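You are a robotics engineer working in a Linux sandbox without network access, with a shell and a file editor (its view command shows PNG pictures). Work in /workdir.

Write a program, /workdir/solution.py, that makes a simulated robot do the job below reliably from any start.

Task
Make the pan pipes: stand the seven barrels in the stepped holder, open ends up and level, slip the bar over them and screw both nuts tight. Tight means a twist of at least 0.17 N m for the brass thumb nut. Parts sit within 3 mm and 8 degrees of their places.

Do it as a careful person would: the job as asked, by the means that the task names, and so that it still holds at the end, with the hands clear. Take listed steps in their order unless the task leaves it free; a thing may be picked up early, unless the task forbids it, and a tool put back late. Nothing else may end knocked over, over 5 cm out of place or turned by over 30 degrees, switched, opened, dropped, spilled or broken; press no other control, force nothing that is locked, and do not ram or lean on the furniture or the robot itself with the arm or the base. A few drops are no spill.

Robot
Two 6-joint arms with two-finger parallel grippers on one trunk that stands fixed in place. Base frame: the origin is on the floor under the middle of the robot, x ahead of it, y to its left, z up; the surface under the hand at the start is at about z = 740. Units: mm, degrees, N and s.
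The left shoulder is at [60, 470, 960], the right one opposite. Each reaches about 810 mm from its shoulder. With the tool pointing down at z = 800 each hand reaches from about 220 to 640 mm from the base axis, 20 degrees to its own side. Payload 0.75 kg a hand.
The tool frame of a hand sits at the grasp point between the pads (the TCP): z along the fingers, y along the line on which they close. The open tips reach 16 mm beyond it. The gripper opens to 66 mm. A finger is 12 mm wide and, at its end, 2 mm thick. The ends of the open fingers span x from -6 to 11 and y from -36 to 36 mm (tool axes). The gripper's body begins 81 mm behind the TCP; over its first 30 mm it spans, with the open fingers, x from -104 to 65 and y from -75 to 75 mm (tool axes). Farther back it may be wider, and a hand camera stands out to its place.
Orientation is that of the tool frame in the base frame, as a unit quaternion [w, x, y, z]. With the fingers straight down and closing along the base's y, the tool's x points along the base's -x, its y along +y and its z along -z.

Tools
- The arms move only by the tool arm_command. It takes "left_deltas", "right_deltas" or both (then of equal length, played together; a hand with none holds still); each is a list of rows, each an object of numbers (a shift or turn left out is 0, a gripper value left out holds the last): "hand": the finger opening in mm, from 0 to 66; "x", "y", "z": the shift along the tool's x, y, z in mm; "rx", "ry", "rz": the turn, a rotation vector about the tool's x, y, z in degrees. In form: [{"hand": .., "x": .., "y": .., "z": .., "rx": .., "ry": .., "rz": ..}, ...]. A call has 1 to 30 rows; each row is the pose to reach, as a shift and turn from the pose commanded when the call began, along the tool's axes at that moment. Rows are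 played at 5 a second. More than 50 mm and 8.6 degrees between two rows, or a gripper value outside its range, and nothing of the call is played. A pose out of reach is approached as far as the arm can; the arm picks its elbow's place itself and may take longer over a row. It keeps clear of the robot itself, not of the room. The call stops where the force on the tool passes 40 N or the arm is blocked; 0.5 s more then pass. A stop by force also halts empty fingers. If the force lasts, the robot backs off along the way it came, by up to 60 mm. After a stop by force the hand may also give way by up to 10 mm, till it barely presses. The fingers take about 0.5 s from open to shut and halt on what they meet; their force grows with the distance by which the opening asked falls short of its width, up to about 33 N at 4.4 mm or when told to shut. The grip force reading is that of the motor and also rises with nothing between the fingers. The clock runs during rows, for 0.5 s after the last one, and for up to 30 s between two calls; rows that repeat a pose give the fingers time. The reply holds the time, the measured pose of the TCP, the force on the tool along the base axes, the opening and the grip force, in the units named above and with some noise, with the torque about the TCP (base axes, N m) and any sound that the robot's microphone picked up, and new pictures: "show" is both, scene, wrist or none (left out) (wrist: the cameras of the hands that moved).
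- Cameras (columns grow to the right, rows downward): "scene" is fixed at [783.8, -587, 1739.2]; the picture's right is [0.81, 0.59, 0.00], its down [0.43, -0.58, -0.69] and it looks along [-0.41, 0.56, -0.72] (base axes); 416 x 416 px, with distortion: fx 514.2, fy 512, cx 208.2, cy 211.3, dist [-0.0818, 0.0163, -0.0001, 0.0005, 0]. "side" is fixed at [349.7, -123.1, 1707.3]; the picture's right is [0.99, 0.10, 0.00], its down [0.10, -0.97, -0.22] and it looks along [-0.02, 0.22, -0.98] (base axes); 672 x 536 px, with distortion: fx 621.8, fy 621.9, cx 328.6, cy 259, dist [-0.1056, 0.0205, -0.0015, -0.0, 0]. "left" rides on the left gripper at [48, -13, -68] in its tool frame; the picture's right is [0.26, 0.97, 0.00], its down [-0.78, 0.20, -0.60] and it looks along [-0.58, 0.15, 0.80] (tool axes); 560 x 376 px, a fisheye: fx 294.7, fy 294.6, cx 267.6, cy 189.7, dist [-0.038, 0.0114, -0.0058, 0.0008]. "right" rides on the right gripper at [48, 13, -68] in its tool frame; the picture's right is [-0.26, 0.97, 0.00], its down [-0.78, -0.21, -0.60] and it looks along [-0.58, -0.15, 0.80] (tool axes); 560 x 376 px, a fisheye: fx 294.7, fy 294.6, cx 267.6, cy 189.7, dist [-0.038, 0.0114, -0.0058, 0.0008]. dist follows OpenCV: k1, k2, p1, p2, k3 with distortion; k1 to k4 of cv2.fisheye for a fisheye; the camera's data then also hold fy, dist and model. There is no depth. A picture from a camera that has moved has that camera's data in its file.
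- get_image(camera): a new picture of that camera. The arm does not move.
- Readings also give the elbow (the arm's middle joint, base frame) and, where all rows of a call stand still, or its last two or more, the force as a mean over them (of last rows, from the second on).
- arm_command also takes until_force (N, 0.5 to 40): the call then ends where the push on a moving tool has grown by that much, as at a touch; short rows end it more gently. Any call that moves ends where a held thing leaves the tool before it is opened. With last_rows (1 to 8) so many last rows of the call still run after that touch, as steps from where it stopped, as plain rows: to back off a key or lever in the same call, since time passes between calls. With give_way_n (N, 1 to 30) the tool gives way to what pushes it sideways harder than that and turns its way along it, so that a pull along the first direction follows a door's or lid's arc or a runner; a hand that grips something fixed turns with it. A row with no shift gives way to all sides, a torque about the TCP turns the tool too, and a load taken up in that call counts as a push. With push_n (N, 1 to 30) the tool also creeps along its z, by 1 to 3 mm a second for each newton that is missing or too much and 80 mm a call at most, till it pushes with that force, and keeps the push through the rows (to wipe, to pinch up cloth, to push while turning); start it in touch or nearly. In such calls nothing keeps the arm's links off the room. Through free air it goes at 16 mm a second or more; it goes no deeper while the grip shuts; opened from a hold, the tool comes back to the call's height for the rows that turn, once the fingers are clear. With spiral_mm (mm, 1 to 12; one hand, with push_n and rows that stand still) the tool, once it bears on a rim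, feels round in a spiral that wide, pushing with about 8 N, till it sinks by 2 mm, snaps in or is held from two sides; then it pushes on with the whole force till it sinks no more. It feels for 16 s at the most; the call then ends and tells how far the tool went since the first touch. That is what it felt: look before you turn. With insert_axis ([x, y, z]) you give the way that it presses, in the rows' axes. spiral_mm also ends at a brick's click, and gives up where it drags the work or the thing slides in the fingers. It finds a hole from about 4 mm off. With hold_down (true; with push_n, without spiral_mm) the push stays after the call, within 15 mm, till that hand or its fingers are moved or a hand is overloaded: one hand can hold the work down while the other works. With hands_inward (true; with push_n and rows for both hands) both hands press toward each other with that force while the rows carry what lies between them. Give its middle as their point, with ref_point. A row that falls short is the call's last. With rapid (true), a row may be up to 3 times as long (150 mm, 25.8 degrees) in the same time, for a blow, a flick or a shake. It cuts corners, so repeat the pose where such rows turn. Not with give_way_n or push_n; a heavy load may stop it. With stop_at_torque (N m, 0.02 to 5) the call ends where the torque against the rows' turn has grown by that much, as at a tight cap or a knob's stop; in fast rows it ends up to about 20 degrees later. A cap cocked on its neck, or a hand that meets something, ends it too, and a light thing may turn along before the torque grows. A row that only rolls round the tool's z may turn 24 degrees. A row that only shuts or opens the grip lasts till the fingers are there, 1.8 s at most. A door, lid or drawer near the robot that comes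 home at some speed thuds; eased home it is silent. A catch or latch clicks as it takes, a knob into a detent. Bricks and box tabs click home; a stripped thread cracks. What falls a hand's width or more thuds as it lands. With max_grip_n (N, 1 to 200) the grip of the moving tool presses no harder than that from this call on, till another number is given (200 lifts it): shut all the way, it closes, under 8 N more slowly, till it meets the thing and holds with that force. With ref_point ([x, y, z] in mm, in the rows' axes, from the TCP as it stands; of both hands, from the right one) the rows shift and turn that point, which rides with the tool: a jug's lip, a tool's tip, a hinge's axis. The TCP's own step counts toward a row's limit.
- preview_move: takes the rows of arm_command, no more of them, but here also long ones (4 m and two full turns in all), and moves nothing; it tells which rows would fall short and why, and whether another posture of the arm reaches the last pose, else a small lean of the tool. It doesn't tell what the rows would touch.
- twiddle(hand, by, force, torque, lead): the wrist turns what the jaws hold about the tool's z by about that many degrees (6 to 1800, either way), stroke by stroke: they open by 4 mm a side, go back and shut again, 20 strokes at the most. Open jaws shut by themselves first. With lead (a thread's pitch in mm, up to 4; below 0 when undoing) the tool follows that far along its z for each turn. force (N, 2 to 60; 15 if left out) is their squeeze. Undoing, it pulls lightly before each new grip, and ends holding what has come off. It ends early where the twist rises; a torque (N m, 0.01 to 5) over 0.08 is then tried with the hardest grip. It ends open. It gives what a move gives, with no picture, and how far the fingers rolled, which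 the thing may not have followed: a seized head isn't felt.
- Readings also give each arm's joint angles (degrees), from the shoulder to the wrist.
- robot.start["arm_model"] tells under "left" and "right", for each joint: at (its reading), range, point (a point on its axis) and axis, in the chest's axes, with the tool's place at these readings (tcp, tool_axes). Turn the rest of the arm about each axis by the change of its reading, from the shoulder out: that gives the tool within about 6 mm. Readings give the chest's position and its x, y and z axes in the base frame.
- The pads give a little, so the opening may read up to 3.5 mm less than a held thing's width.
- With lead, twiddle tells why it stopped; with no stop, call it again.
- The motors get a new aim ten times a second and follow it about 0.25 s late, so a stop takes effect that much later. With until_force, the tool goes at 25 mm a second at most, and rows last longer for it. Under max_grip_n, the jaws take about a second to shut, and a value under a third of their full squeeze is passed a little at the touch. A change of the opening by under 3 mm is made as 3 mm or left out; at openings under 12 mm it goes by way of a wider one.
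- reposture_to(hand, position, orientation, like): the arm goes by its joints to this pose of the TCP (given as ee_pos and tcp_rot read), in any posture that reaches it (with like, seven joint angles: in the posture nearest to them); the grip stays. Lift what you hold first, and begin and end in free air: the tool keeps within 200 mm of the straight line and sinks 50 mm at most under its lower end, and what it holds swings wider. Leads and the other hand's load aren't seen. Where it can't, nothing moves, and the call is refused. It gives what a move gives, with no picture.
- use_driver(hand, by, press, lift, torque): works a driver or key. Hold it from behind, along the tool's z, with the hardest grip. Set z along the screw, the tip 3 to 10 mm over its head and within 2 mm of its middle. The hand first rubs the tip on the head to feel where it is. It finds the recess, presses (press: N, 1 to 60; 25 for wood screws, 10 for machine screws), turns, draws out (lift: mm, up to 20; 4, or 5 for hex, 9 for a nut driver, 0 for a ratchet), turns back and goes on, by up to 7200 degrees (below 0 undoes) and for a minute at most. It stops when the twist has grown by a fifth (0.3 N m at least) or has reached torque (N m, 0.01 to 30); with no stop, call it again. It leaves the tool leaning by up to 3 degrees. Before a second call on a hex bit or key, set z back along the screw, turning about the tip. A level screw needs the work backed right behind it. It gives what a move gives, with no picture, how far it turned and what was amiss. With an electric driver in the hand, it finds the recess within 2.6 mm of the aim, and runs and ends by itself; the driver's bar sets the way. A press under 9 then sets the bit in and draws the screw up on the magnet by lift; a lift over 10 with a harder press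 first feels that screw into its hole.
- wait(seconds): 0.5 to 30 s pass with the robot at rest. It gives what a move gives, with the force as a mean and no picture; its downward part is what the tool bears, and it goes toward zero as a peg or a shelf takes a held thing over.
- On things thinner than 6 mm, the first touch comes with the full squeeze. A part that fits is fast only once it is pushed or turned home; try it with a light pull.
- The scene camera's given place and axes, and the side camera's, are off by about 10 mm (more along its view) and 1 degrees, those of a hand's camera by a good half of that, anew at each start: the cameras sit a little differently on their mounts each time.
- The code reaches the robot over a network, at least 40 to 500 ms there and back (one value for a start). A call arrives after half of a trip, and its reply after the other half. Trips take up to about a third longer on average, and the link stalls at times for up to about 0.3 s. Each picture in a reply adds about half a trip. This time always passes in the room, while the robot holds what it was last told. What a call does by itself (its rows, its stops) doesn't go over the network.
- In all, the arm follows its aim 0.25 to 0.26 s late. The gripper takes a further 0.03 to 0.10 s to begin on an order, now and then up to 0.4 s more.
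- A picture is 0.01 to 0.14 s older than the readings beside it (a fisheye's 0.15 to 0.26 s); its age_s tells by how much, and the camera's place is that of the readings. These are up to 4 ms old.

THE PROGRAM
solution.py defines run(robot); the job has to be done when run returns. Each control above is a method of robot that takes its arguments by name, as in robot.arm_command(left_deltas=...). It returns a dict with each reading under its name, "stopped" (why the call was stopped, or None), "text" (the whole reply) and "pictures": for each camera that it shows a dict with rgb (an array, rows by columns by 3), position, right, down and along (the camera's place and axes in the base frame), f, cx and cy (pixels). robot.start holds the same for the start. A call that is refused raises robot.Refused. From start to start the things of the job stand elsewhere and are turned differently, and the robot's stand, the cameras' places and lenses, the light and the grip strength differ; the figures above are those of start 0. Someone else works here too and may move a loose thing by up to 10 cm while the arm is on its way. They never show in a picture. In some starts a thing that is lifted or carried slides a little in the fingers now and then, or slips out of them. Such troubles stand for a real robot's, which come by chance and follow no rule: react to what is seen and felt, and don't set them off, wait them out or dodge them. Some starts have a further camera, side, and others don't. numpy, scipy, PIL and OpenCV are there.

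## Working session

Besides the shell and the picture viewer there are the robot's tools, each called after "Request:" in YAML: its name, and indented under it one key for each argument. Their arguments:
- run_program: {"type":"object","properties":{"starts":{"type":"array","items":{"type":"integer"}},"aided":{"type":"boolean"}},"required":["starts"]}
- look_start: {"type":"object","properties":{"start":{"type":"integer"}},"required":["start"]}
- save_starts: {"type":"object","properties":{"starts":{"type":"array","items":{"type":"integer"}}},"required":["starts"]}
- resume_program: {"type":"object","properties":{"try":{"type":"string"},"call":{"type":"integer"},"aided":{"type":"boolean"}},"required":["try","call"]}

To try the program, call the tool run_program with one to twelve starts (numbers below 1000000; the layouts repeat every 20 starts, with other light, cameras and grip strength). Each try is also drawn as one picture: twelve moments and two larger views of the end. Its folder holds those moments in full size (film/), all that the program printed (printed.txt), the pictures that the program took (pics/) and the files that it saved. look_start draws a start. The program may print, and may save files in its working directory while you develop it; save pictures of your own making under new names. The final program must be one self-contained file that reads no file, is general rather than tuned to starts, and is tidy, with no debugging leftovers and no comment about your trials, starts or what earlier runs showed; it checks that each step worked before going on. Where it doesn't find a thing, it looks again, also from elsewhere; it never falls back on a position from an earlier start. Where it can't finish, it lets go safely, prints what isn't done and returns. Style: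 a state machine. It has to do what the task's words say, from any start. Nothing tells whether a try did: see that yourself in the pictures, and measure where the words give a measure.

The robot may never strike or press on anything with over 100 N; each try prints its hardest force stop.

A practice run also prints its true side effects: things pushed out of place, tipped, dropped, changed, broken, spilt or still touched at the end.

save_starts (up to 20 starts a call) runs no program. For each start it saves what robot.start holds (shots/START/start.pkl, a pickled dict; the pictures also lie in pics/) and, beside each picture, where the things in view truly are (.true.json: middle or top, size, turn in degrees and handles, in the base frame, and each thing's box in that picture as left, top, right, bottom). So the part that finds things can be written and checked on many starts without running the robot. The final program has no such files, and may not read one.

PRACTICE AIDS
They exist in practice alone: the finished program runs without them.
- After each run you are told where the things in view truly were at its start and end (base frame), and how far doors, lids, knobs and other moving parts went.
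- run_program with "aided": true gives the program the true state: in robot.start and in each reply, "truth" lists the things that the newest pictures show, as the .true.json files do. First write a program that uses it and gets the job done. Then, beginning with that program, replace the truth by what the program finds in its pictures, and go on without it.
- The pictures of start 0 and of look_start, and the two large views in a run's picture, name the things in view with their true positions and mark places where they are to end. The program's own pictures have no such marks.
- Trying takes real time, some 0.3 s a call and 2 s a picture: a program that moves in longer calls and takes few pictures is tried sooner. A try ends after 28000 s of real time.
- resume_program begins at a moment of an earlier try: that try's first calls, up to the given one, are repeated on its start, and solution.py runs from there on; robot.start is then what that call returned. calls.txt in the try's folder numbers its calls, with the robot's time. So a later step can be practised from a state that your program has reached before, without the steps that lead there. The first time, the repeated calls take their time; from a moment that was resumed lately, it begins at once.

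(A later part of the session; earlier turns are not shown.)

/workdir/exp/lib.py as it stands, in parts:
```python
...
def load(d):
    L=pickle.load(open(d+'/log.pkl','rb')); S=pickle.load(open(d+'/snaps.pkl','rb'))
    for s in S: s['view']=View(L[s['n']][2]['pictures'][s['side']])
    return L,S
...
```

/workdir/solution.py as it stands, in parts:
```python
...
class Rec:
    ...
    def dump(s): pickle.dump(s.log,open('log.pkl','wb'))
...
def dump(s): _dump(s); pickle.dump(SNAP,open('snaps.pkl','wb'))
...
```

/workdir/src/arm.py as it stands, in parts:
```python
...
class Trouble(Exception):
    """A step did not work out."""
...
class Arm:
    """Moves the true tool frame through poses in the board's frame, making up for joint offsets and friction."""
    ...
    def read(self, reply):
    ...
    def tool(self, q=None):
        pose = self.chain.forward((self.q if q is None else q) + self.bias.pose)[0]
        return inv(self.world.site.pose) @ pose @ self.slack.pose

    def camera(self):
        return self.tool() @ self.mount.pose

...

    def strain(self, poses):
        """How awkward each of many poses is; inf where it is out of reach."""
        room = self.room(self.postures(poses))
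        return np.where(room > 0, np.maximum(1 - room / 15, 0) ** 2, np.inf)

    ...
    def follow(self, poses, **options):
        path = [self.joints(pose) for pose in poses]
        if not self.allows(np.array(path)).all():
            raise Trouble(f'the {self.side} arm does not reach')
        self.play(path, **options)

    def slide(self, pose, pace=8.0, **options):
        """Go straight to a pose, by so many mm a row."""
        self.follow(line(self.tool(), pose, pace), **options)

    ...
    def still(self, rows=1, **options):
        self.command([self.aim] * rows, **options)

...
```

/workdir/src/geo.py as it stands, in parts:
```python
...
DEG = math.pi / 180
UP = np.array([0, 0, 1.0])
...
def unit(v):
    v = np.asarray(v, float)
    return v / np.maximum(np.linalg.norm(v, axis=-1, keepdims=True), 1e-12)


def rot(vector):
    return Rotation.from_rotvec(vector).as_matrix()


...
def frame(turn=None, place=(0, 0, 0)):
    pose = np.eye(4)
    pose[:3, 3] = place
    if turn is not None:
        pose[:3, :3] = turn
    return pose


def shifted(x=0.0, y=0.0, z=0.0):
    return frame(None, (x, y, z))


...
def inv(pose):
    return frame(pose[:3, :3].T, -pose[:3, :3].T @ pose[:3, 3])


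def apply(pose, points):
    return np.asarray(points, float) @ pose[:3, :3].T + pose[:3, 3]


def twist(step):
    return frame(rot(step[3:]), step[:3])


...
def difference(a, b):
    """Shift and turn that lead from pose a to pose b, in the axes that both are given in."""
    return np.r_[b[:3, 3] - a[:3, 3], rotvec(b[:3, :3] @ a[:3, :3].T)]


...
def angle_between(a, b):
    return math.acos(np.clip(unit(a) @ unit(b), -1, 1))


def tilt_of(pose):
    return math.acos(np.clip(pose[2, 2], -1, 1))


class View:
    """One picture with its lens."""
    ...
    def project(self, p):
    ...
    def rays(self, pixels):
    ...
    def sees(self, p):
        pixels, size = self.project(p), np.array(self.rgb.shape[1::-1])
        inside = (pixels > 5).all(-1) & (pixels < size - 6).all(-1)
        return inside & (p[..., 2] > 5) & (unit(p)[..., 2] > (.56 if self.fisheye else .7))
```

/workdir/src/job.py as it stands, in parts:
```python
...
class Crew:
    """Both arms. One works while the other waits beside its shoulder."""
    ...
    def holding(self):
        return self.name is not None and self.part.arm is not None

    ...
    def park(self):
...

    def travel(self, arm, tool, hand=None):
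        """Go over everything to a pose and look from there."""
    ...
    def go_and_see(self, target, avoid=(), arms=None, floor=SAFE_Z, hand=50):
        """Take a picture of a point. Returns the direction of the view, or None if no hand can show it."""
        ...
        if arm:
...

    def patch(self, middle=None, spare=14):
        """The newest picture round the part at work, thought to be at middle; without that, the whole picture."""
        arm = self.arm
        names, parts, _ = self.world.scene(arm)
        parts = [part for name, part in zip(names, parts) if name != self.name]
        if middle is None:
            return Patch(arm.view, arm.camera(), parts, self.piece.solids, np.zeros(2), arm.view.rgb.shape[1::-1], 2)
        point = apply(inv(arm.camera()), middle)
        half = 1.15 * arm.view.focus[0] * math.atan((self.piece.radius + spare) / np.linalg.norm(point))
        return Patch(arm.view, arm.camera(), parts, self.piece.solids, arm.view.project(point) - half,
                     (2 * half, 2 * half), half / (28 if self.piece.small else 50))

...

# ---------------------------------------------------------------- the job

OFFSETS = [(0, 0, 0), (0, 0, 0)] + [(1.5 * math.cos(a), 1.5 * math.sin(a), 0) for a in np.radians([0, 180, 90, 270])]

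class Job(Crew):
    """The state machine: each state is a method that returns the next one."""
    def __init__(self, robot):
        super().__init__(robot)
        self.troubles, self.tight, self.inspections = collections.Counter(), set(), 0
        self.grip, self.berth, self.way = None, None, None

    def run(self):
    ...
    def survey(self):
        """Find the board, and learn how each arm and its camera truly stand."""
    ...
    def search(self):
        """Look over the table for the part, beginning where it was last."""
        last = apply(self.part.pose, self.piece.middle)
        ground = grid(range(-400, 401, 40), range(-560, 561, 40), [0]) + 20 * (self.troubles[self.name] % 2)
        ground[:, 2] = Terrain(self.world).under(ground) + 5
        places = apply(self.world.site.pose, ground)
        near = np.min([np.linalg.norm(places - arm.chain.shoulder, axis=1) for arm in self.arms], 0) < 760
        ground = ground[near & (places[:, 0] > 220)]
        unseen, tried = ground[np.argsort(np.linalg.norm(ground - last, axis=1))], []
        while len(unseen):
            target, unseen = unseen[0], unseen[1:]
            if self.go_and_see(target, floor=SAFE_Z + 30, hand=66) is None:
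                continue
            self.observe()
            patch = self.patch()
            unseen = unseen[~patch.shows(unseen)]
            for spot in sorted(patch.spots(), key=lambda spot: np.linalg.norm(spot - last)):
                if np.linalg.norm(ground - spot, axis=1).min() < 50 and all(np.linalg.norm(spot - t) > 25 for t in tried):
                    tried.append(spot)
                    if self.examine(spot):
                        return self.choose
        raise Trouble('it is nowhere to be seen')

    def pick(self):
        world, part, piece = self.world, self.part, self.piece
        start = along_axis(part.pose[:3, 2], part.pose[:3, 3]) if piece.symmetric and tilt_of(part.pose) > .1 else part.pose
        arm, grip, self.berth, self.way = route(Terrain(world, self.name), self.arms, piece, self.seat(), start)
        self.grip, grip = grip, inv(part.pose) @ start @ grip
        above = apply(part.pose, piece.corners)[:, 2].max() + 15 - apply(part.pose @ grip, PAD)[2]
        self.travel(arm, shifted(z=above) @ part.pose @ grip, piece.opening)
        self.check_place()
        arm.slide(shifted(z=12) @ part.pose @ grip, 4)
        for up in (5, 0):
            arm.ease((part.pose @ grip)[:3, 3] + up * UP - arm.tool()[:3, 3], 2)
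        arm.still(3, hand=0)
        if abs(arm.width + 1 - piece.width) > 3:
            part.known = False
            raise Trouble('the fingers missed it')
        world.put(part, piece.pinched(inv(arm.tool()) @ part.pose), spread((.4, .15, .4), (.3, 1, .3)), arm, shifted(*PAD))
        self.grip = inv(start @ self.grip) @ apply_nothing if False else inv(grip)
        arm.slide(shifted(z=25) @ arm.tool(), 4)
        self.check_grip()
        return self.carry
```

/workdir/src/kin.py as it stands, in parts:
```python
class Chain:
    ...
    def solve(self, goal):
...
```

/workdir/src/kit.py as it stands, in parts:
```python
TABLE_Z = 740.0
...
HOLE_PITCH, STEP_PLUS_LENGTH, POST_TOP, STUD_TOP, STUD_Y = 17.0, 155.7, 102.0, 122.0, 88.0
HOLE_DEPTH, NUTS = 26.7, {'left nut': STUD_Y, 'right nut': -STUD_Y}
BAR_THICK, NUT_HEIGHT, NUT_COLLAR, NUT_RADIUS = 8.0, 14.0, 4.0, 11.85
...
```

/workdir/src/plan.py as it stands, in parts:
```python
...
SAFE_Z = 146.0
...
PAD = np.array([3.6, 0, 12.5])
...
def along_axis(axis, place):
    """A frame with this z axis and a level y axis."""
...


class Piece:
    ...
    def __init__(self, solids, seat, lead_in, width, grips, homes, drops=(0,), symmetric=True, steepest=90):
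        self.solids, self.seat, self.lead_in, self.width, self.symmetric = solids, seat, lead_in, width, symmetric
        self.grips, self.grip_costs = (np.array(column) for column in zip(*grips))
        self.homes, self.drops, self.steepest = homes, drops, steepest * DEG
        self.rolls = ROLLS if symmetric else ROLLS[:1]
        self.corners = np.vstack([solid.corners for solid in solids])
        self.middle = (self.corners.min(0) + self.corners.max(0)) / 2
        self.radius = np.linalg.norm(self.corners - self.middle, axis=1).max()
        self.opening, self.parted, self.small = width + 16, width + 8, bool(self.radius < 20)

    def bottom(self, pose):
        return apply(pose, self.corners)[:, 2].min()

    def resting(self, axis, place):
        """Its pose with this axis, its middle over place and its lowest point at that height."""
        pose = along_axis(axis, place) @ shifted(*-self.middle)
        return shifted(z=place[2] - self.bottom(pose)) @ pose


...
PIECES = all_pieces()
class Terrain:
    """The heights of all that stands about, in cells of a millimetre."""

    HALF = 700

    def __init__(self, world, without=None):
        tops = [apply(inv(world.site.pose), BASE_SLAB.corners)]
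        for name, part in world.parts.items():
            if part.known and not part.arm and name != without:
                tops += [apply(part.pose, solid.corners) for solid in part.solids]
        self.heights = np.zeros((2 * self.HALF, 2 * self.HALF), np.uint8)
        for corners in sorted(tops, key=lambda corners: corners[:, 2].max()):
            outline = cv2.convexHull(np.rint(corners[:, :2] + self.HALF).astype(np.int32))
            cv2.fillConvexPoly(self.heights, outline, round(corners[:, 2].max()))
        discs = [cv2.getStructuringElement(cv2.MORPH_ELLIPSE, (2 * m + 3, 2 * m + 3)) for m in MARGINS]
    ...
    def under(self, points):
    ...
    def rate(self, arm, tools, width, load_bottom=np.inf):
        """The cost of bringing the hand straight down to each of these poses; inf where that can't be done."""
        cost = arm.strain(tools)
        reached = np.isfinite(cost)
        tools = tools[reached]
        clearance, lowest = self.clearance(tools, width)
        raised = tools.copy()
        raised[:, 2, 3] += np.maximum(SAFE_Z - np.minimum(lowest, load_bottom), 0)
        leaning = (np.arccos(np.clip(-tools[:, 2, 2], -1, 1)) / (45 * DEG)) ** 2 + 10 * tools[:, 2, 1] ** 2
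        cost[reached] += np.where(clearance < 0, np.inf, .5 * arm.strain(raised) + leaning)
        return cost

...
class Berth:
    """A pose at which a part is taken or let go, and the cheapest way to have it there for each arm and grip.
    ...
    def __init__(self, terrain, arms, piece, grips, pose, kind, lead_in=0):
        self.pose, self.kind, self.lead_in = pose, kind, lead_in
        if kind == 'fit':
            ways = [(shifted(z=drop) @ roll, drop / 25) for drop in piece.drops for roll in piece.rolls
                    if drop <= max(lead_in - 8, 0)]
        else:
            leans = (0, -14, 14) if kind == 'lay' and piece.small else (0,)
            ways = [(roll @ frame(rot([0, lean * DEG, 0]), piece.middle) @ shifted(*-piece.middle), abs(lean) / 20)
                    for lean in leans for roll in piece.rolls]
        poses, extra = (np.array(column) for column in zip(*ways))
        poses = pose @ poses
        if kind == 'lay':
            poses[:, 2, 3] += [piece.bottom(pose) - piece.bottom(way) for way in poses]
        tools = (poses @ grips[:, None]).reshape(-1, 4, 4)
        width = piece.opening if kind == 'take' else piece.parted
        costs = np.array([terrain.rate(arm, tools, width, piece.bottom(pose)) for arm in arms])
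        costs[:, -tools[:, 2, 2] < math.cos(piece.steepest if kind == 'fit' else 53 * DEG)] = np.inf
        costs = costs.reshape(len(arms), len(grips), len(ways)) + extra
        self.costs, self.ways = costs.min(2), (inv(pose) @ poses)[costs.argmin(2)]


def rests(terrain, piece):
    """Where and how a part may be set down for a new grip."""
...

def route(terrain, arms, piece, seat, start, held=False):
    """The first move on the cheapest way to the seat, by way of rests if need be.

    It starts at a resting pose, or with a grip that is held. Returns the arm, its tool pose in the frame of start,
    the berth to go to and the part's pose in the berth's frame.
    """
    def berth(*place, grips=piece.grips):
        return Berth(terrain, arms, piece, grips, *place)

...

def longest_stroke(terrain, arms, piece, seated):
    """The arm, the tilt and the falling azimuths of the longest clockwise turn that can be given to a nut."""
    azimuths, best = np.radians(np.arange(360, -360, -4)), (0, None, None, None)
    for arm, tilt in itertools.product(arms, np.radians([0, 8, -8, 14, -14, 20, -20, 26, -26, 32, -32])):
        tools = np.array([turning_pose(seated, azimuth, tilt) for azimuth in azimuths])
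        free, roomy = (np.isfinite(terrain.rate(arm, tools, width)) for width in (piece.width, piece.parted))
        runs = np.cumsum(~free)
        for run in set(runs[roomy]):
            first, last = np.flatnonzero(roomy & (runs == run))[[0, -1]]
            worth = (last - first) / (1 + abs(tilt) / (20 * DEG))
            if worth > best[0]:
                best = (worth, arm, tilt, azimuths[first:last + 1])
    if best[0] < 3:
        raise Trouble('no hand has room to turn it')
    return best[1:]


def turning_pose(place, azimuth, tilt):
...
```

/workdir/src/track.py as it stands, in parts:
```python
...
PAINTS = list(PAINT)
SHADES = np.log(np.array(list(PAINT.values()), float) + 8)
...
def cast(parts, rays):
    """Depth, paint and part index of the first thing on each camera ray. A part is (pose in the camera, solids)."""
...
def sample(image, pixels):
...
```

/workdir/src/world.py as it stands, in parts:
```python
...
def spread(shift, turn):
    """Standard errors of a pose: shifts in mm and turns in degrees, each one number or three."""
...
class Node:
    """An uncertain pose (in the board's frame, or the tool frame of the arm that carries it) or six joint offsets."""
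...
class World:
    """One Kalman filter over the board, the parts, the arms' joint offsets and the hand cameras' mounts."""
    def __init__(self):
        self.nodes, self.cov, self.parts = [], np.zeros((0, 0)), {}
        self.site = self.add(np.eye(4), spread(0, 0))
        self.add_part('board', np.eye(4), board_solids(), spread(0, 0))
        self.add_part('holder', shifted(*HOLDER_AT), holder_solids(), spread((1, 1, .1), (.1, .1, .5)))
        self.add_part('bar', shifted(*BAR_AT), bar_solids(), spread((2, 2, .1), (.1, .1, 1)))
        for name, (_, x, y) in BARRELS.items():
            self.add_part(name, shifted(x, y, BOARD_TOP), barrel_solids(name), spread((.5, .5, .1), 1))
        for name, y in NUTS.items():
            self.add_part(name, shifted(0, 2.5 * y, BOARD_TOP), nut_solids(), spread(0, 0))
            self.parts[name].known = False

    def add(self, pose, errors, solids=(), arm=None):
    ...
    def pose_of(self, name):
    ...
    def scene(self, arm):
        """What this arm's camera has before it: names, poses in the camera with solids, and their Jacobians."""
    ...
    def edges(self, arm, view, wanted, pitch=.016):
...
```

```bash
cd /workdir && cat > src/blob.py <<'E'
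# ---------------------------------------------------------------- finding a loose part by its colour

TONE_AXES = unit([[1, -1, 0], [1, 1, -2], [1, 1, 1]])
TONES = SHADES @ TONE_AXES.T


class Sight:
    """A hand picture, its camera's pose, the known things before it, and the part that is sought."""

    def __init__(self, view, camera, parts, piece):
        self.view, self.camera, self.parts, self.piece = view, camera, parts, piece

    def shows(self, points):
        points = apply(inv(self.camera), points)
        distances = np.linalg.norm(points, axis=1)
        return self.view.sees(points) & (distances < 420) & (cast(self.parts, unit(points))[0] > distances)

    def patch(self, middle, spare=14):
        point = apply(inv(self.camera), middle)
        half = 1.15 * self.view.focus[0] * math.atan((self.piece.radius + spare) / np.linalg.norm(point))
        return Patch(self, self.view.project(point) - half, (2 * half, 2 * half), half / (28 if self.piece.small else 50))

    def spots(self):
        """Places where enough of the part's paint shows."""
        patch, spots = Patch(self, np.zeros(2), self.view.rgb.shape[1::-1], 2), []
        mask = (patch.evidence > .4).reshape(patch.pixels.shape[:2]).astype(np.uint8)
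        mask = cv2.morphologyEx(cv2.morphologyEx(mask, cv2.MORPH_OPEN, np.ones((2, 2))), cv2.MORPH_CLOSE, np.ones((5, 5)))
        count, labels = cv2.connectedComponents(mask)
        for label in range(1, count):
            inside = labels.ravel() == label
            ray = self.camera[:3, :3] @ unit(patch.rays[inside].mean(0))
            if ray[2] < -.3:
                distance = min(np.median(patch.depth[inside]), -self.camera[2, 3] / ray[2]) + 8 / ray[2]
                if inside.sum() * (2 * distance / self.view.focus[0]) ** 2 > 8 * self.piece.radius:
                    spots.append(self.camera[:3, 3] + ray * distance)
        return spots


class Patch:
    """Some pixels of a sight, and how far each speaks for the part's paint rather than for the known things there."""

    def __init__(self, sight, corner, size, stride):
        view, self.camera, self.solids = sight.view, sight.camera, sight.piece.solids
        self.pixels = corner + np.stack(np.meshgrid(*[np.arange(0, n, stride) for n in size]), -1)
        self.rays = view.rays(self.pixels.reshape(-1, 2))
        self.depth, behind, _ = cast(sight.parts, self.rays)
        tones = np.log(sample(cv2.GaussianBlur(view.rgb, (0, 0), .8), self.pixels).reshape(-1, 3) + 8) @ TONE_AXES.T
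        hue, expected, own = tones[:, :2], TONES[behind, :2], TONES[self.solids[0].paint, :2]
        plain = np.linalg.norm(hue - expected, axis=1) < .1
        if plain.sum() > 100:
            hue = hue - np.median((hue - expected)[plain], 0)
        misfits = [np.linalg.norm(hue - paint * np.clip((hue * paint).sum(-1) / (paint ** 2).sum(-1), .7, 1.3)[:, None], axis=1)
                   for paint in (expected, own)]
        self.usable = view.sees(self.rays * 100) & ~np.isin(behind, [PAINTS.index('steel'), PAINTS.index('finger')])
        self.evidence = (np.minimum(misfits[0], .15) - np.minimum(misfits[1], .15)) / .15 * self.usable
        sure = self.evidence > .5
        self.dark = np.clip(2 * (np.median(tones[sure, 2]) - tones[:, 2]) - 1.5, -1, 1) if sure.any() else 0 * sure

    def score(self, pose):
        """The share of the patch that speaks for this pose, and the share that the part would cover."""
        depth, paint, _ = cast([(inv(self.camera) @ pose, self.solids)], self.rays)
        shown = (depth < self.depth + 3) & self.usable
        hole = shown & (paint == PAINTS.index('hole'))
        return np.array([self.evidence[shown].sum() + 2 * self.dark[hole].sum(), shown.sum()]) / len(shown)


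def climb(score, pose, pivot, moves, size):
    """Improve a pose by ever smaller tries of some shifts and turns about the point pivot of its own frame."""
    best = score(pose)
    while size > .25:
        start = best
        for move in np.vstack([moves, -moves]) * size:
            about = frame(None, apply(pose, pivot))
            trial = about @ twist(move) @ inv(about) @ pose
            value = score(trial)
            if value > best:
                best, pose = value, trial
        if best == start:
            size /= 2
    return best, pose


def meeting_point(eyes, points):
    """The point nearest to the lines from these eyes through these points."""
    across = [np.eye(3) - .99 * np.outer(ray, ray) for ray in unit(np.subtract(points, eyes))]
    return np.linalg.solve(sum(across), sum(a @ point for a, point in zip(across, points)))


def resting_pose(sights, spot, terrain, berths):
    """The pose at rest that explains these sights best, and how well. It may also sit in one of the berths."""
    piece = sights[0].piece
    patches = [sight.patch(spot) for sight in sights]

    def gap(pose):
        corners = apply(pose, piece.corners)
        return (corners[:, 2] - terrain.under(corners)).min()

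    def score(pose, supported=False):
        evidence, cover = sum(patch.score(pose) for patch in patches)
        return evidence if supported else evidence - .02 * min(abs(gap(pose)), 8) * cover

    moves = np.diag([1, 1, 1] + [1 / piece.radius] * 3)
    poses = [frame(turn, spot) @ shifted(*-piece.middle) for turn in piece.attitudes]
    fits = [(1.06 * score(pose, True), pose) for pose in berths]
    for pose in poses[:2] + sorted(poses[2:], key=score)[-5:]:
        fits.append(climb(score, pose, piece.middle, moves, 4))
        if abs(math.sin(2 * tilt_of(pose))) < .01:
            value, level = climb(score, shifted(z=-gap(pose)) @ pose, piece.middle, moves[[0, 1, 5]], 4)
            fits.append((1.06 * value, level))
    pose = max(fits, key=lambda fit: fit[0])[1]
    evidence, cover = sum(patch.score(pose) for patch in patches)
    return pose, evidence / (cover + 1e-6)


E
python3 - <<'E'
s=open('/workdir/src/plan.py').read()
s=s.replace('''bool(self.radius < 20)
''','''bool(self.radius < 20)
        headings = range(0, 360, 15) if symmetric else range(-90, 90, 10)
        angles = [(0, 0), (0, 180 * symmetric)] + list(itertools.product(headings, (45, 90, 135) if symmetric else (0, 90)))
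        self.attitudes = Rotation.from_euler('ZY', angles, degrees=True).as_matrix()
''')
s=s.replace('''    def resting(self, axis, place):''','''    def pinched(self, pose):
        """This pose in the tool frame as the pads set it right: square to them and midway between them."""
        on_axis = np.array([0, 0, apply(inv(pose), PAD)[2]])
        if self.symmetric:
            axis = unit(pose[:3, 2] * (1, 0, 1))
            turn = np.stack([np.cross((0, 1, 0), axis), (0, 1, 0), axis], 1)
        else:
            turn = rot(np.cross(pose[:3, 0], (0, np.sign(pose[1, 0]), 0))) @ pose[:3, :3]
        return frame(turn, apply(pose, on_axis) * (1, 0, 1)) @ shifted(*-on_axis)

    def resting(self, axis, place):''')
s=s.replace('''    """The heights of all that stands about, in cells of a millimetre."""

    HALF = 700

    def __init__(self, world, without=None):
''','''    """The heights of all that stands about, in cells of a millimetre. give loosens the margins of a plan."""

    HALF = 700

    def __init__(self, world, without=None, give=0):
        self.give = give
''')
s=s.replace("cost = arm.strain(tools)\n","cost = arm.strain(tools, 2 * self.give)\n").replace("np.where(clearance < 0, np.inf, .5 * arm.strain(raised) + leaning)","np.where(clearance < -self.give, np.inf, .5 * arm.strain(raised, 2 * self.give) + leaning)\n        cost[reached] += np.maximum(-clearance, 0)")
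s=s.replace("""        costs[:, -tools[:, 2, 2] < math.cos(piece.steepest if kind == 'fit' else 53 * DEG)] = np.inf
""","""        steepest = (piece.steepest if kind == 'fit' else 53) + 3 * terrain.give
        costs[:, -tools[:, 2, 2] < math.cos(steepest * DEG)] = np.inf
""").replace("homes, drops, steepest * DEG","homes, drops, steepest")
a=s.index('def route('); b=s.index('def longest_stroke')
s=s[:a]+'''def route(terrain, arms, piece, seat, start, holder=None, onward=True):
    """The first move on the cheapest way to the seat, by way of rests if need be; without onward, just to a rest.

    start is the part's pose: at rest, or in the tool frame of the arm holder. Returns the arm, its tool pose in the
    frame of start, the berth to go to and the part's pose in the berth's frame.
    """
    def berth(*place, grips=piece.grips):
        return Berth(terrain, arms, piece, grips, *place)

    if holder:
        grips, first = inv(start)[None], np.array([[0 if arm is holder else np.inf] for arm in arms])
    else:
        take = berth(start, 'take')
        grips, first = piece.grips, take.costs + piece.grip_costs
    places, to_go = [(seat, 'fit', piece.lead_in)], np.array([0 if onward else np.inf])
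    puts = [berth(*places[0], grips=grips)]
    if np.isinf(first + puts[0].costs + to_go).all():
        places += rests(terrain, piece)
        puts += [berth(*place, grips=grips) for place in places[1:]]
        takes = [berth(place[0], 'take').costs + piece.grip_costs for place in places[1:]]
        later = [berth(*place) for place in places] if holder else puts
        moves = np.array([[(costs + put.costs).min() + 10 for put in later] for costs in takes]).reshape(-1, len(places))
        to_go = np.r_[to_go, np.full(len(takes), 100 if holder else np.inf)]
        for _ in range(3):
            to_go[1:] = np.minimum(to_go[1:], (moves + to_go).min(1))
    costs = np.array([first + put.costs + rest for put, rest in zip(puts, to_go)])
    if np.isinf(costs).all():
        raise Trouble('no grip takes it there')
    put, arm, grip = np.unravel_index(costs.argmin(), costs.shape)
    puts[put].final = put == 0
    return arms[arm], grips[grip] if holder else take.ways[arm, grip] @ grips[grip], puts[put], puts[put].ways[arm, grip]


'''+s[b:]
s=s.replace("self.pose, self.kind, self.lead_in = pose, kind, lead_in","self.pose, self.lead_in, self.final = pose, lead_in, False")
open('/workdir/src/plan.py','w').write(s)
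s=open('/workdir/src/arm.py').read()
s=s.replace('''    def strain(self, poses):''','''    def strain(self, poses, give=0):''').replace("np.where(room > 0, np","np.where(room > -give, np")
open('/workdir/src/arm.py','w').write(s)
s=open('/workdir/src/world.py').read()
s=s.replace("self.site = self.add(np.eye(4), spread(0, 0))","self.site = self.add(shifted(z=TABLE_Z), spread(0, 0))")
open('/workdir/src/world.py','w').write(s)
s=open('/workdir/src/job.py').read()
a=s.index('    def patch(self, middle=None'); b=s.index('# ---------------------------------------------------------------- the job')
s=s[:a]+'''    def sight(self):
        names, parts, _ = self.world.scene(self.arm)
        others = [part for name, part in zip(names, parts) if name != self.name]
        return Sight(self.arm.view, self.arm.camera(), others, self.piece)

    def recheck(self, moves, pivot):
        """Fit the part at work to its colour in the newest picture. Returns its best pose, the gain, and the match."""
        pose = self.world.pose_of(self.name)
        patch = self.sight().patch(apply(pose, self.piece.middle))
        before = patch.score(pose)[0]
        pose = climb(lambda trial: patch.score(trial)[0], pose, pivot, moves, 4)[1]
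        evidence, cover = patch.score(pose)
        return pose, (evidence - before) / (cover + 1e-6), evidence / (cover + 1e-6)

    def lose(self, why):
        self.world.put(self.part, self.world.pose_of(self.name), spread(0, 0))
        self.part.known = False
        raise Trouble(why)

    def check_grip(self):
        if self.arm.width < self.piece.width - 5:
            self.lose('it slipped out')

    def check_load(self):
        """Learn from the newest picture with a part in the hand, where it may have slid."""
        arm, part, before = self.arm, self.part, self.part.pose
        self.check_grip()
        self.observe()
        axes = arm.tool()[:3, :3].T
        moves = np.array([[*axes[0], 0, 0, 0], [*axes[2], 0, 0, 0], [0, 0, 0, *axes[1] / self.piece.radius]])
        pose, gain, match = self.recheck(moves, apply(inv(part.pose), PAD))
        if gain > .06 and match > .4:
            self.world.put(part, inv(arm.tool()) @ pose, spread((1.5, .2, 1.5), (.5, 3, .5)), arm, shifted(*PAD))
            self.observe(4)
        if np.linalg.norm(apply(part.pose @ inv(before), PAD) - PAD) > 4 or angle_between(part.pose[:3, 2], before[:3, 2]) > 6 * DEG:
            raise Trouble('it slid in the fingers')

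    def check_place(self, seated=False):
        """Learn from the newest picture, which has to show the part at work where it is thought to rest."""
        self.observe()
        moves = np.diag([1, 1, 1, 0, 0, 1 / self.piece.radius])[[2] if seated else [0, 1, 5]]
        pose, gain, match = self.recheck(moves, self.piece.middle)
        if self.name not in self.confirmed and match < .45:
            self.lose('it is not where it should be')
        if self.name not in self.confirmed or (gain > .06 and match > .45):
            self.world.put(self.part, pose, spread(1, 1))

    def examine(self, spot):
        """Look at a spot from three sides and work out how the part at work rests there. False if it is not there."""
        directions, sights, eyes, points = [], [], [self.arm.camera()[:3, 3]], [spot]
        for _ in range(3):
            directions.append(self.go_and_see(spot, directions))
            if directions[-1] is None:
                return False
            self.observe()
            sights.append(self.sight())
            eye = sights[-1].camera[:3, 3]
            near = [point for point in sights[-1].spots() if angle_between(point - eye, spot - eye) < .2]
            if near:
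                eyes.append(eye)
                points.append(min(near, key=lambda point: angle_between(point - eye, spot - eye)))
                spot = meeting_point(eyes, points)
        berths = [self.seat()] + [home[0] for home in self.piece.homes]
        pose, match = resting_pose(sights, spot, Terrain(self.world), berths)
        if match > .45:
            self.world.put(self.part, pose, spread(1, 1))
        return self.part.known

    def seat(self, name=None):
        return self.world.pose_of('holder') @ PIECES[name or self.name].seat


'''+s[b:]
s=s.replace("""            patch = self.patch()
            unseen = unseen[~patch.shows(unseen)]
            for spot in sorted(patch.spots(),""","""            sight = self.sight()
            unseen = unseen[~sight.shows(unseen)]
            for spot in sorted(sight.spots(),""")
s=s.replace("        self.grip, self.berth, self.way = None, None, None\n","        self.picks, self.berth, self.way = collections.Counter(), None, None\n")
a=s.index('    def pick(self):')
s=s[:a]+'''    def pick(self):
        world, part, piece = self.world, self.part, self.piece
        self.picks[self.name] += 1
        if self.picks[self.name] > 12:
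            return self.give_up
        start = along_axis(part.pose[:3, 2], part.pose[:3, 3]) if piece.symmetric and tilt_of(part.pose) > .1 else part.pose
        arm, grip, _, _ = route(Terrain(world, self.name), self.arms, piece, self.seat(), start)
        grip = inv(part.pose) @ start @ grip
        above = apply(part.pose, piece.corners)[:, 2].max() + 15 - apply(part.pose @ grip, PAD)[2]
        self.travel(arm, shifted(z=above) @ part.pose @ grip, piece.opening)
        self.check_place()
        arm.slide(shifted(z=12) @ part.pose @ grip, 4)
        for up in (5, 0):
            arm.ease((part.pose @ grip)[:3, 3] + up * UP - arm.tool()[:3, 3], 2)
        arm.still(3, hand=0)
        if abs(arm.width + 1 - piece.width) > 3:
            self.lose('the fingers missed it')
        world.put(part, piece.pinched(inv(arm.tool()) @ part.pose), spread((.4, .15, .4), (.3, 1, .3)), arm, shifted(*PAD))
        self.tight.discard(self.name)
        arm.slide(shifted(z=25) @ arm.tool(), 4)
        return self.carry

    def target(self):
        return self.seat() if self.berth.final else self.berth.pose

    def over_target(self, up):
        """The tool pose that holds the part this high over the place where it is to end."""
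        drop = self.way[2, 3] if self.berth.lead_in else 0
        return shifted(z=up - drop) @ self.target() @ self.way @ inv(self.part.pose)

    def carry(self, onward=True):
        self.check_grip()
        _, _, self.berth, self.way = route(Terrain(self.world, give=1.5), self.arms, self.piece, self.seat(),
                                           self.part.pose, self.arm, onward)
        self.travel(self.arm, self.over_target(self.berth.lead_in + 25))
        self.check_load()
        return self.insert if self.berth.lead_in else self.lay

    def lay(self):
        arm = self.arm
        arm.slide(self.over_target(7), 3)
        for up in (3, -.5):
            arm.ease(self.over_target(up)[:3, 3] - arm.tool()[:3, 3])
        self.let_go(self.target())
        self.part.known = False
        return self.choose

    def insert(self):
        """Line the part up and lower it by stages; the soft arm stays behind where it catches."""
        arm, lead_in, drop = self.arm, self.berth.lead_in, self.way[2, 3]

        def gap():
            return self.world.pose_of(self.name)[:3, 3] - self.target()[:3, 3]

        arm.slide(self.over_target(lead_in + 12), 2, hold=1, look=True)
        self.check_load()
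        for up in (7, 2):
            arm.ease(OFFSETS[self.troubles[self.name] % len(OFFSETS)] + (lead_in + up) * UP - gap())
        way = gap()[2] - (drop or -2)
        stages = max(1, round(way / 9))
        for stage in range(1, stages + 1):
            arm.ease(-way / stages * UP, hold=stage == stages, look=stage == stages)
            if gap()[2] > drop + way * (1 - stage / stages) + 3.5:
                raise Trouble('it caught on the rim')
        self.check_load()
        if np.hypot(*gap()[:2]) > 3 or gap()[2] > drop + 3.5:
            raise Trouble('it did not go in')
        self.let_go(self.target())
        self.check_place(seated=True)
        return self.choose

    def let_go(self, pose):
        self.arm.still(3, hand=self.piece.parted)
        self.world.put(self.part, pose, spread((.4, .4, 1), .5))
        self.arm.slide(shifted(z=35) @ self.arm.tool(), 4, hold=1, look=True)

    def screw(self):
        """Run the nut down stroke by stroke till the twist rises, then turn it on till the pads slip."""
        piece, y = self.piece, NUTS[self.name]

        def place(up):
            return apply(self.world.pose_of('holder'), (0, y, POST_TOP + BAR_THICK + up))

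        arm, tilt, azimuths = longest_stroke(Terrain(self.world, self.name), self.arms, piece, place(0))
        height = np.clip(self.part.pose[2, 3] - place(0)[2], 0, 6)
        self.travel(arm, turning_pose(place(height + 24), azimuths[0], tilt), piece.parted)
        turned, firm = 0, False
        while turned < 9 * 2 * math.pi:
            self.world.put(self.part, frame(None, place(height)), spread((.2, .2, 1), .2))
            self.check_place(seated=True)
            seated = self.part.pose[2, 3] - place(0)[2] < 2
            arm.slide(turning_pose(place(height + 6), azimuths[0], tilt), 4)
            arm.ease(turning_pose(place(height), azimuths[0], tilt)[:3, 3] - arm.tool()[:3, 3], 2)
            arm.still(3, hand=0)
            if abs(arm.width + 1 - piece.width) > 3:
                self.lose('the fingers missed it')
            last = firm and seated
            stroke = azimuths[1:19] if last else azimuths[1:]
            start = arm.tool()
            try:
                arm.follow([turning_pose(place(height), azimuth, tilt) for azimuth in stroke[::-2][::-1]], learn=False,
                           **{} if last else {'stop_at_torque': TIGHT})
                firm = False
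            except Stopped as stop:
                firm = 'torque' in str(stop)
                if not firm:
                    raise
            angle = (math.atan2(start[1, 1], start[0, 1]) - math.atan2(*arm.tool()[1::-1, 1]) + .1) % (2 * math.pi) - .1
            turned, height = turned + max(angle, .5), max(height - angle / (2 * math.pi), 0)
            arm.still(3, hand=piece.parted)
            arm.slide(shifted(z=24) @ arm.tool(), 5)
            if last:
                self.tight.add(self.name)
                return self.choose
            back = [azimuth for azimuth in azimuths[::2][::-1] if azimuth > azimuths[0] - angle] or [azimuths[0]]
            arm.follow([turning_pose(place(height + 24), azimuth, tilt) for azimuth in back], hold=2, look=True)
        self.lose('it does not tighten')

    def inspect(self):
        """Look the finished pipes over from two sides."""
        directions, seen = [], set()
        for _ in range(2):
            directions.append(self.go_and_see(apply(self.world.pose_of('holder'), (0, 0, STUD_TOP)), directions, floor=SAFE_Z + 30))
            self.observe()
            seen |= self.confirmed
        self.inspections += 1
        for name in set(PIECES) - seen:
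            self.world.parts[name].known = False
        return self.leave if seen >= set(PIECES) or self.inspections > 1 else self.choose

    def recover(self):
        if self.name is None:
            return self.survey
        if self.holding():
            return self.carry
        if self.arm:
            self.arm.still(2, hand=max(self.arm.width, self.piece.parted))
        return self.choose

    def give_up(self):
        if self.holding():
            self.carry(onward=False)()
        return self.leave

    def leave(self):
        self.park()


def run(robot):
    Job(robot).run()
'''
s=s.replace("OFFSETS = [(0, 0, 0), (0, 0, 0)] +","TIGHT = .17\nOFFSETS = [(0, 0, 0), (0, 0, 0)] +")
open('/workdir/src/job.py','w').write(s)
E
cat > exp/dev.py <<'E'


import pickle, time, sys, os, traceback
np.set_printoptions(suppress=True,precision=1,linewidth=220)
class Rec:
    """records calls"""
    def __init__(s,robot): s._r=robot; s.start=robot.start; s.Refused=robot.Refused; s.log=[('start',{},robot.start)]; s.base=0; s.t=robot.start['time_s']
    def n(s): return s.base+len(s.log)-1
    def __getattr__(s,name):
        if name.startswith('_'): raise AttributeError(name)
        f=getattr(s._r,name)
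        def g(**k):
            o=f(**k); s.log.append((name,k,o)); s.t=o.get('time_s',s.t)
            if 'reach' in o.get('text','') : print('   !reach', s.n(),[l[:200] for l in o['text'].split('\n') if 'reach' in l])
            if o.get('stopped'): print('   !stopped', s.n(), o['stopped'][:120])
            for key in o:
                if 'sound' in key or 'heard' in key or 'micro' in key: print('   !sound',s.n(),key,o[key])
            return o
        return g
def overlay(world,arm,view,wanted,name,s=2):
    names,E,_=world.edges(arm,view,wanted)
    im=cv2.resize(np.clip((view.rgb[...,::-1]/255)**.8*270,0,255).astype(np.uint8),None,fx=s,fy=s,interpolation=cv2.INTER_CUBIC)
    if len(E.point):
        off,ok=E.search(view,np.full(len(E.point),4.))
        for p,n,o,k in zip(E.pixel,E.normal,off,ok):
            a=tuple(((p+.5)*s-.5).round().astype(int))
            cv2.circle(im,a,1,(0,255,0) if k and abs(o)<.8 else (0,0,255),-1)
    cv2.imwrite(name,im,[cv2.IMWRITE_JPEG_QUALITY,80])
def P(T): return f'{T[:3,3]} z{T[:3,2]*57.3}'
def TH(T): return f'th{math.acos(np.clip(-T[2,2],-1,1))/DEG*(-1 if T[2,0]>0 else 1):.0f} az{math.atan2(-T[0,1],T[1,1])/DEG:.0f}'
_fit=World.fit
def fit(s,arm,view,wanted,rounds=3):
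    m=_fit(s,arm,view,wanted,rounds); s.marks=m; s.allmarks={**getattr(s,'allmarks',{}),**m}; return m
World.fit=fit
SNAP=[]; STATES=[]; JOB=[]
def truth_of(job,name):
    tr=job.robot.log[-1][2].get('truth') or []
    b=[t for t in (job.robot.start.get('truth') or [])+tr if 'board' in t['name']]
    if not b or name is None: return ''
    b=np.array(b[-1]['centre'],float); b[2]=740; key='nut' if 'nut' in name else 'brown bar' if name=='bar' else name+' felt'
    c=apply(job.world.pose_of(name),PIECES[name].middle); ts=[t for t in tr if key in t['name']]
    if not ts: return ''
    t=min(ts,key=lambda t:np.linalg.norm(np.array(t['centre'])-b-c)); return f"| est-true {c-(np.array(t['centre'])-b)} tilt {tilt_of(job.world.pose_of(name))/DEG:.0f}/{t['tilt']}"
_obs=World.observe
def observe(s,arm,view,wanted,rounds=3):
    a=arm.tool(); s.allmarks={}; b=pickle.dumps((s,arm)); r=_obs(s,arm,view,wanted,rounds); n=arm.robot.n(); d=difference(a,arm.tool()); job=JOB[0]
    SNAP.append(dict(n=n,side=arm.side,name=job.name,wanted=list(wanted),before=b,after=pickle.dumps((s,arm))))
    print(f'  look {n} {arm.side[0]} {TH(arm.tool())} d',d[:3],np.degrees(d[3:]),' '.join(f'{k}:{c}/{v:.2f}' for k,(c,v) in sorted(s.allmarks.items()) if k in('board','holder','fingers',job.name) or v<.7),'REFUTED '+str(r[1]) if r[1] else '',truth_of(job,job.name) if job.name and job.part.known else '')
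    overlay(s,arm,view,wanted,f'o{n:04d}_{arm.side}.jpg'); return r
World.observe=observe
_re=Crew.recheck
def recheck(s,moves,pivot):
    a=s.world.pose_of(s.name); p,g,m=_re(s,moves,pivot); print(f'      recheck gain {g:.3f} match {m:.2f} d',apply(p,pivot)-apply(a,pivot),f'{np.linalg.norm(difference(a,p)[3:])/DEG:.1f}deg', ('hand '+str(apply(inv(s.part.pose),PAD))+' %.1f'%(math.atan2(s.part.pose[0,2],-s.part.pose[2,2])/DEG)) if s.part.arm else P(s.part.pose)); return p,g,m
Crew.recheck=recheck
_rp=resting_pose
def resting_pose(*a):
    t=time.time(); p,m=_rp(*a); print(f'      resting {time.time()-t:.1f}s spot',a[1],'pose',P(p),f'match {m:.2f}'); return p,m
_ease=Arm.ease
def ease(s,*a,**k):
    _ease(s,*a,**k); job=JOB[0]
    if job.holding() and job.berth is not None: print('      ease',s.robot.n(),'gap',job.world.pose_of(job.name)[:3,3]-job.target()[:3,3],'tilt %.1f'%(tilt_of(job.world.pose_of(job.name))/DEG),'F',s.robot.log[-1][2][s.side+'_force'])
Arm.ease=ease
def wrap(name):
    f=getattr(Job,name)
    def g(s,*a,**k):
        print(f'== {name} {s.name} call {s.robot.n()} t {s.robot.t:.0f} real {time.time()-T0:.0f}'); STATES.append(dict(n=s.robot.n(),state=name,job=pickle.dumps(s))); return f(s,*a,**k)
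    g.__name__=name; setattr(Job,name,g)
for _n in 'survey choose search pick carry lay insert screw inspect recover give_up leave'.split():
    if _n!='choose': wrap(_n)
Arm.__getstate__=lambda s:{k:v for k,v in vars(s).items() if k not in('robot','view')}
Job.__getstate__=lambda s:{k:v for k,v in vars(s).items() if k!='robot'}
Node.__getstate__=lambda s:{k:v for k,v in vars(s).items() if k!='solids'}
for _c in [v for v in list(globals().values()) if isinstance(v,type) and v.__module__==__name__]:
    _c.__module__='__main__'; setattr(sys.modules['__main__'],_c.__name__,_c)
def revive(w):
    for n,p in w.parts.items(): p.solids=PIECES[n].solids if n in PIECES else globals()[n+'_solids']()
T0=time.time()
RESUME=None
def run(robot):
    robot=Rec(robot)
    try:
        if RESUME:
            st=[s for s in pickle.load(open(f'/workdir/runs/{RESUME[0]}/states.pkl','rb')) if s['n']==RESUME[1]][-1]
            job=pickle.loads(st['job']); job.robot=robot; robot.base=RESUME[1]; revive(job.world)
            for a in job.arms:
                a.robot=robot
                if a.side in robot.start['pictures']: a.view=View(robot.start['pictures'][a.side])
            JOB.append(job); first=[getattr(job,st['state'])]; survey=job.survey
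            job.survey=lambda: first.pop() if first else survey()
            Job.__getstate__=lambda s:{k:v for k,v in vars(s).items() if k not in('robot','survey')}
        else:
            job=Job(robot); JOB.append(job)
        job.run(); print('END t',robot.t,'calls',robot.n(),'troubles',dict(job.troubles),'real %.0f'%(time.time()-T0))
    except Exception: print(traceback.format_exc())
    finally:
        pickle.dump(robot.log,open('log.pkl','wb')); pickle.dump(SNAP,open('snaps.pkl','wb')); pickle.dump(STATES,open('states.pkl','wb'))
E
cat > mk.sh <<'E'
#!/bin/bash
# mk.sh final | mk.sh [extra files] (dev build)
cd /workdir; S="src/geo.py src/kin.py src/track.py src/kit.py src/world.py src/blob.py src/arm.py src/plan.py src/job.py"
if [ "$1" = final ]; then cat $S > solution.py; else cat $S exp/dev.py "$@" > solution.py; fi
python3 -c "exec(open('solution.py').read())"
E
tail -c 200 src/geo.py src/kin.py src/kit.py src/world.py | cat -A | grep -c '^\$'; ./mk.sh && wc solution.py
```

```text
11
 1617  9411 80970 solution.py
```

Request:
run_program:
  starts: [3]
  aided: true

```text
start 3: the program ran to its end; ended at 868 s after 320 calls; force stops 0; side effects: none; picture: runs/019_start3/film.png
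truly, at the start (base frame, mm): red felt pen barrel middle [408.0, 205.0, 806.0], turned -90.0 degrees; orange felt pen barrel middle [348.0, -145.0, 800.0], turned -90.0 degrees; yellow felt pen barrel middle [408.0, -115.0, 794.0], turned -90.0 degrees; green felt pen barrel middle [408.0, 265.0, 792.0], turned -90.0 degrees; blue felt pen barrel middle [288.0, 175.0, 788.0], turned -90.0 degrees; purple felt pen barrel middle [348.0, 235.0, 784.0], turned -90.0 degrees; pink felt pen barrel middle [408.0, -175.0, 780.0], turned -90.0 degrees; slotted brown bar middle [298.0, 25.0, 763.0], turned -90.0 degrees; brass thumb nut middle [300.0, 236.0, 758.0], turned -54.0 degrees; brass thumb nut middle [285.0, -249.0, 747.0], turned 85.0 degrees; stepped pipe holder middle [393.0, 45.0, 806.0], turned -90.0 degrees; pan pipes kit board middle [348.0, 45.0, 758.0], turned -90.0 degrees
truly, at the end (base frame, mm): red felt pen barrel middle [393.0, 96.0, 814.0], turned 121.0 degrees; orange felt pen barrel middle [393.0, 79.0, 820.0], turned 176.0 degrees; yellow felt pen barrel middle [393.0, 62.0, 826.0], turned -153.0 degrees; green felt pen barrel middle [393.0, 45.0, 828.0], turned -87.0 degrees; blue felt pen barrel middle [393.0, 28.0, 832.0], turned 0.0 degrees; purple felt pen barrel middle [393.0, 11.0, 836.0], turned -105.0 degrees; pink felt pen barrel middle [393.0, -6.0, 840.0], turned -149.0 degrees; slotted brown bar middle [393.0, 45.0, 846.0], turned -90.0 degrees; brass thumb nut middle [393.0, 133.0, 863.0], turned 141.0 degrees; brass thumb nut middle [285.0, -249.0, 747.0], turned 85.0 degrees; orange t-shirt middle [644.0, -444.0, 776.0], its own corners (two of the hem, then the upper outer ends) [[648.0, -523.0, 745.0], [640.0, -451.0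, 745.0], [742.0, -394.0, 745.0], [567.0, -499.0, 745.0]], the middle of its top edge [667.0, -360.0, 749.0], 20% lying open; white washing tub middle [653.0, -447.0, 780.0], turned 0.0 degrees
.1 -0. ] 0.0deg hand [-0.2  0.1  4.9] 0.4
  look 305 l th1 az-165 d [ 0.3  0.1 -0.5] [ 0.1  0.1 -0. ] bar:126/0.63 blue:3/0.00 board:481/0.78 fingers:111/0.95 green:19/0.42 holder:78/0.67 left nut:71/0.31 orange:8/0.62 REFUTED {'green', 'left nut'} | est-true [ 0.9 -0.2  0.1] tilt 0/0
      recheck gain 0.086 match 0.08 d [ 0.   0.  -8.5] 0.0deg [ 45.8  87.8 116.1] z[ 0.4  0.1 57.3]
left nut: it is not where it should be
== recover left nut call 305 t 824 real 726
== search left nut call 306 t 826 real 727
  look 307 l th0 az-165 d [ 0.1 -0.2  0.3] [-0.   0.1 -0. ] bar:127/0.62 board:512/0.78 fingers:109/0.71 holder:67/0.72 orange:15/0.67 pink:5/0.40 purple:4/0.00 red:26/0.62  
  look 308 l th-0 az-120 d [0.1 0.2 0.4] [-0.   0.1  0.1] blue:8/0.12 board:409/0.91 fingers:116/0.88 green:7/0.00 holder:43/0.67 purple:13/0.54 red:7/0.43  
  look 309 l th15 az-105 d [-0.5 -0.6 -0.4] [ 0.  -0.  -0.1] blue:11/0.45 board:366/0.94 fingers:121/0.98 green:10/0.50 holder:53/0.58 pink:9/0.67 purple:12/0.67 red:12/0.50  
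  look 311 l th15 az30 d [ 0.4  0.2 -0.1] [-0.1  0.1  0.1] board:238/0.92 fingers:120/1.00 green:3/0.67 holder:34/1.00 yellow:14/0.64  
  look 312 l th15 az105 d [ 0.  -0.8 -0. ] [ 0.1  0.  -0.1] bar:65/0.60 board:408/0.96 fingers:115/0.70 holder:16/1.00 orange:14/0.07 red:39/0.64 REFUTED {'orange'} 
      resting 1.4s spot [ 47.4  89.5 124.3] pose [ 45.6  87.4 115.8] z[ 0.2  0.2 57.3] match 0.65
== screw left nut call 312 t 849 real 746
left nut: no hand has room to turn it
== recover left nut call 312 t 849 real 746
== screw left nut call 313 t 852 real 748
left nut: no hand has room to turn it
== recover left nut call 313 t 852 real 748
== screw left nut call 314 t 854 real 749
left nut: no hand has room to turn it
== recover left nut call 314 t 854 real 749
== screw left nut call 315 t 855 real 750
left nut: no hand has room to turn it
== recover left nut call 315 t 855 real 750
== screw left nut call 316 t 856 real 751
left nut: no hand has room to turn it
== recover left nut call 316 t 856 real 751
== screw left nut call 317 t 858 real 752
left nut: no hand has room to turn it
== recover left nut call 317 t 858 real 752
== screw left nut call 318 t 859 real 753
left nut: no hand has room to turn it
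== give_up left nut call 318 t 859 real 753
== leave left nut call 318 t 859 real 753
Not done: left nut, right nut
END t 868.0 calls 320 troubles {'orange': 1, 'yellow': 3, 'green': 3, 'blue': 1, 'purple': 6, 'pink': 1, 'bar': 1, 'left nut': 8} real 758
```

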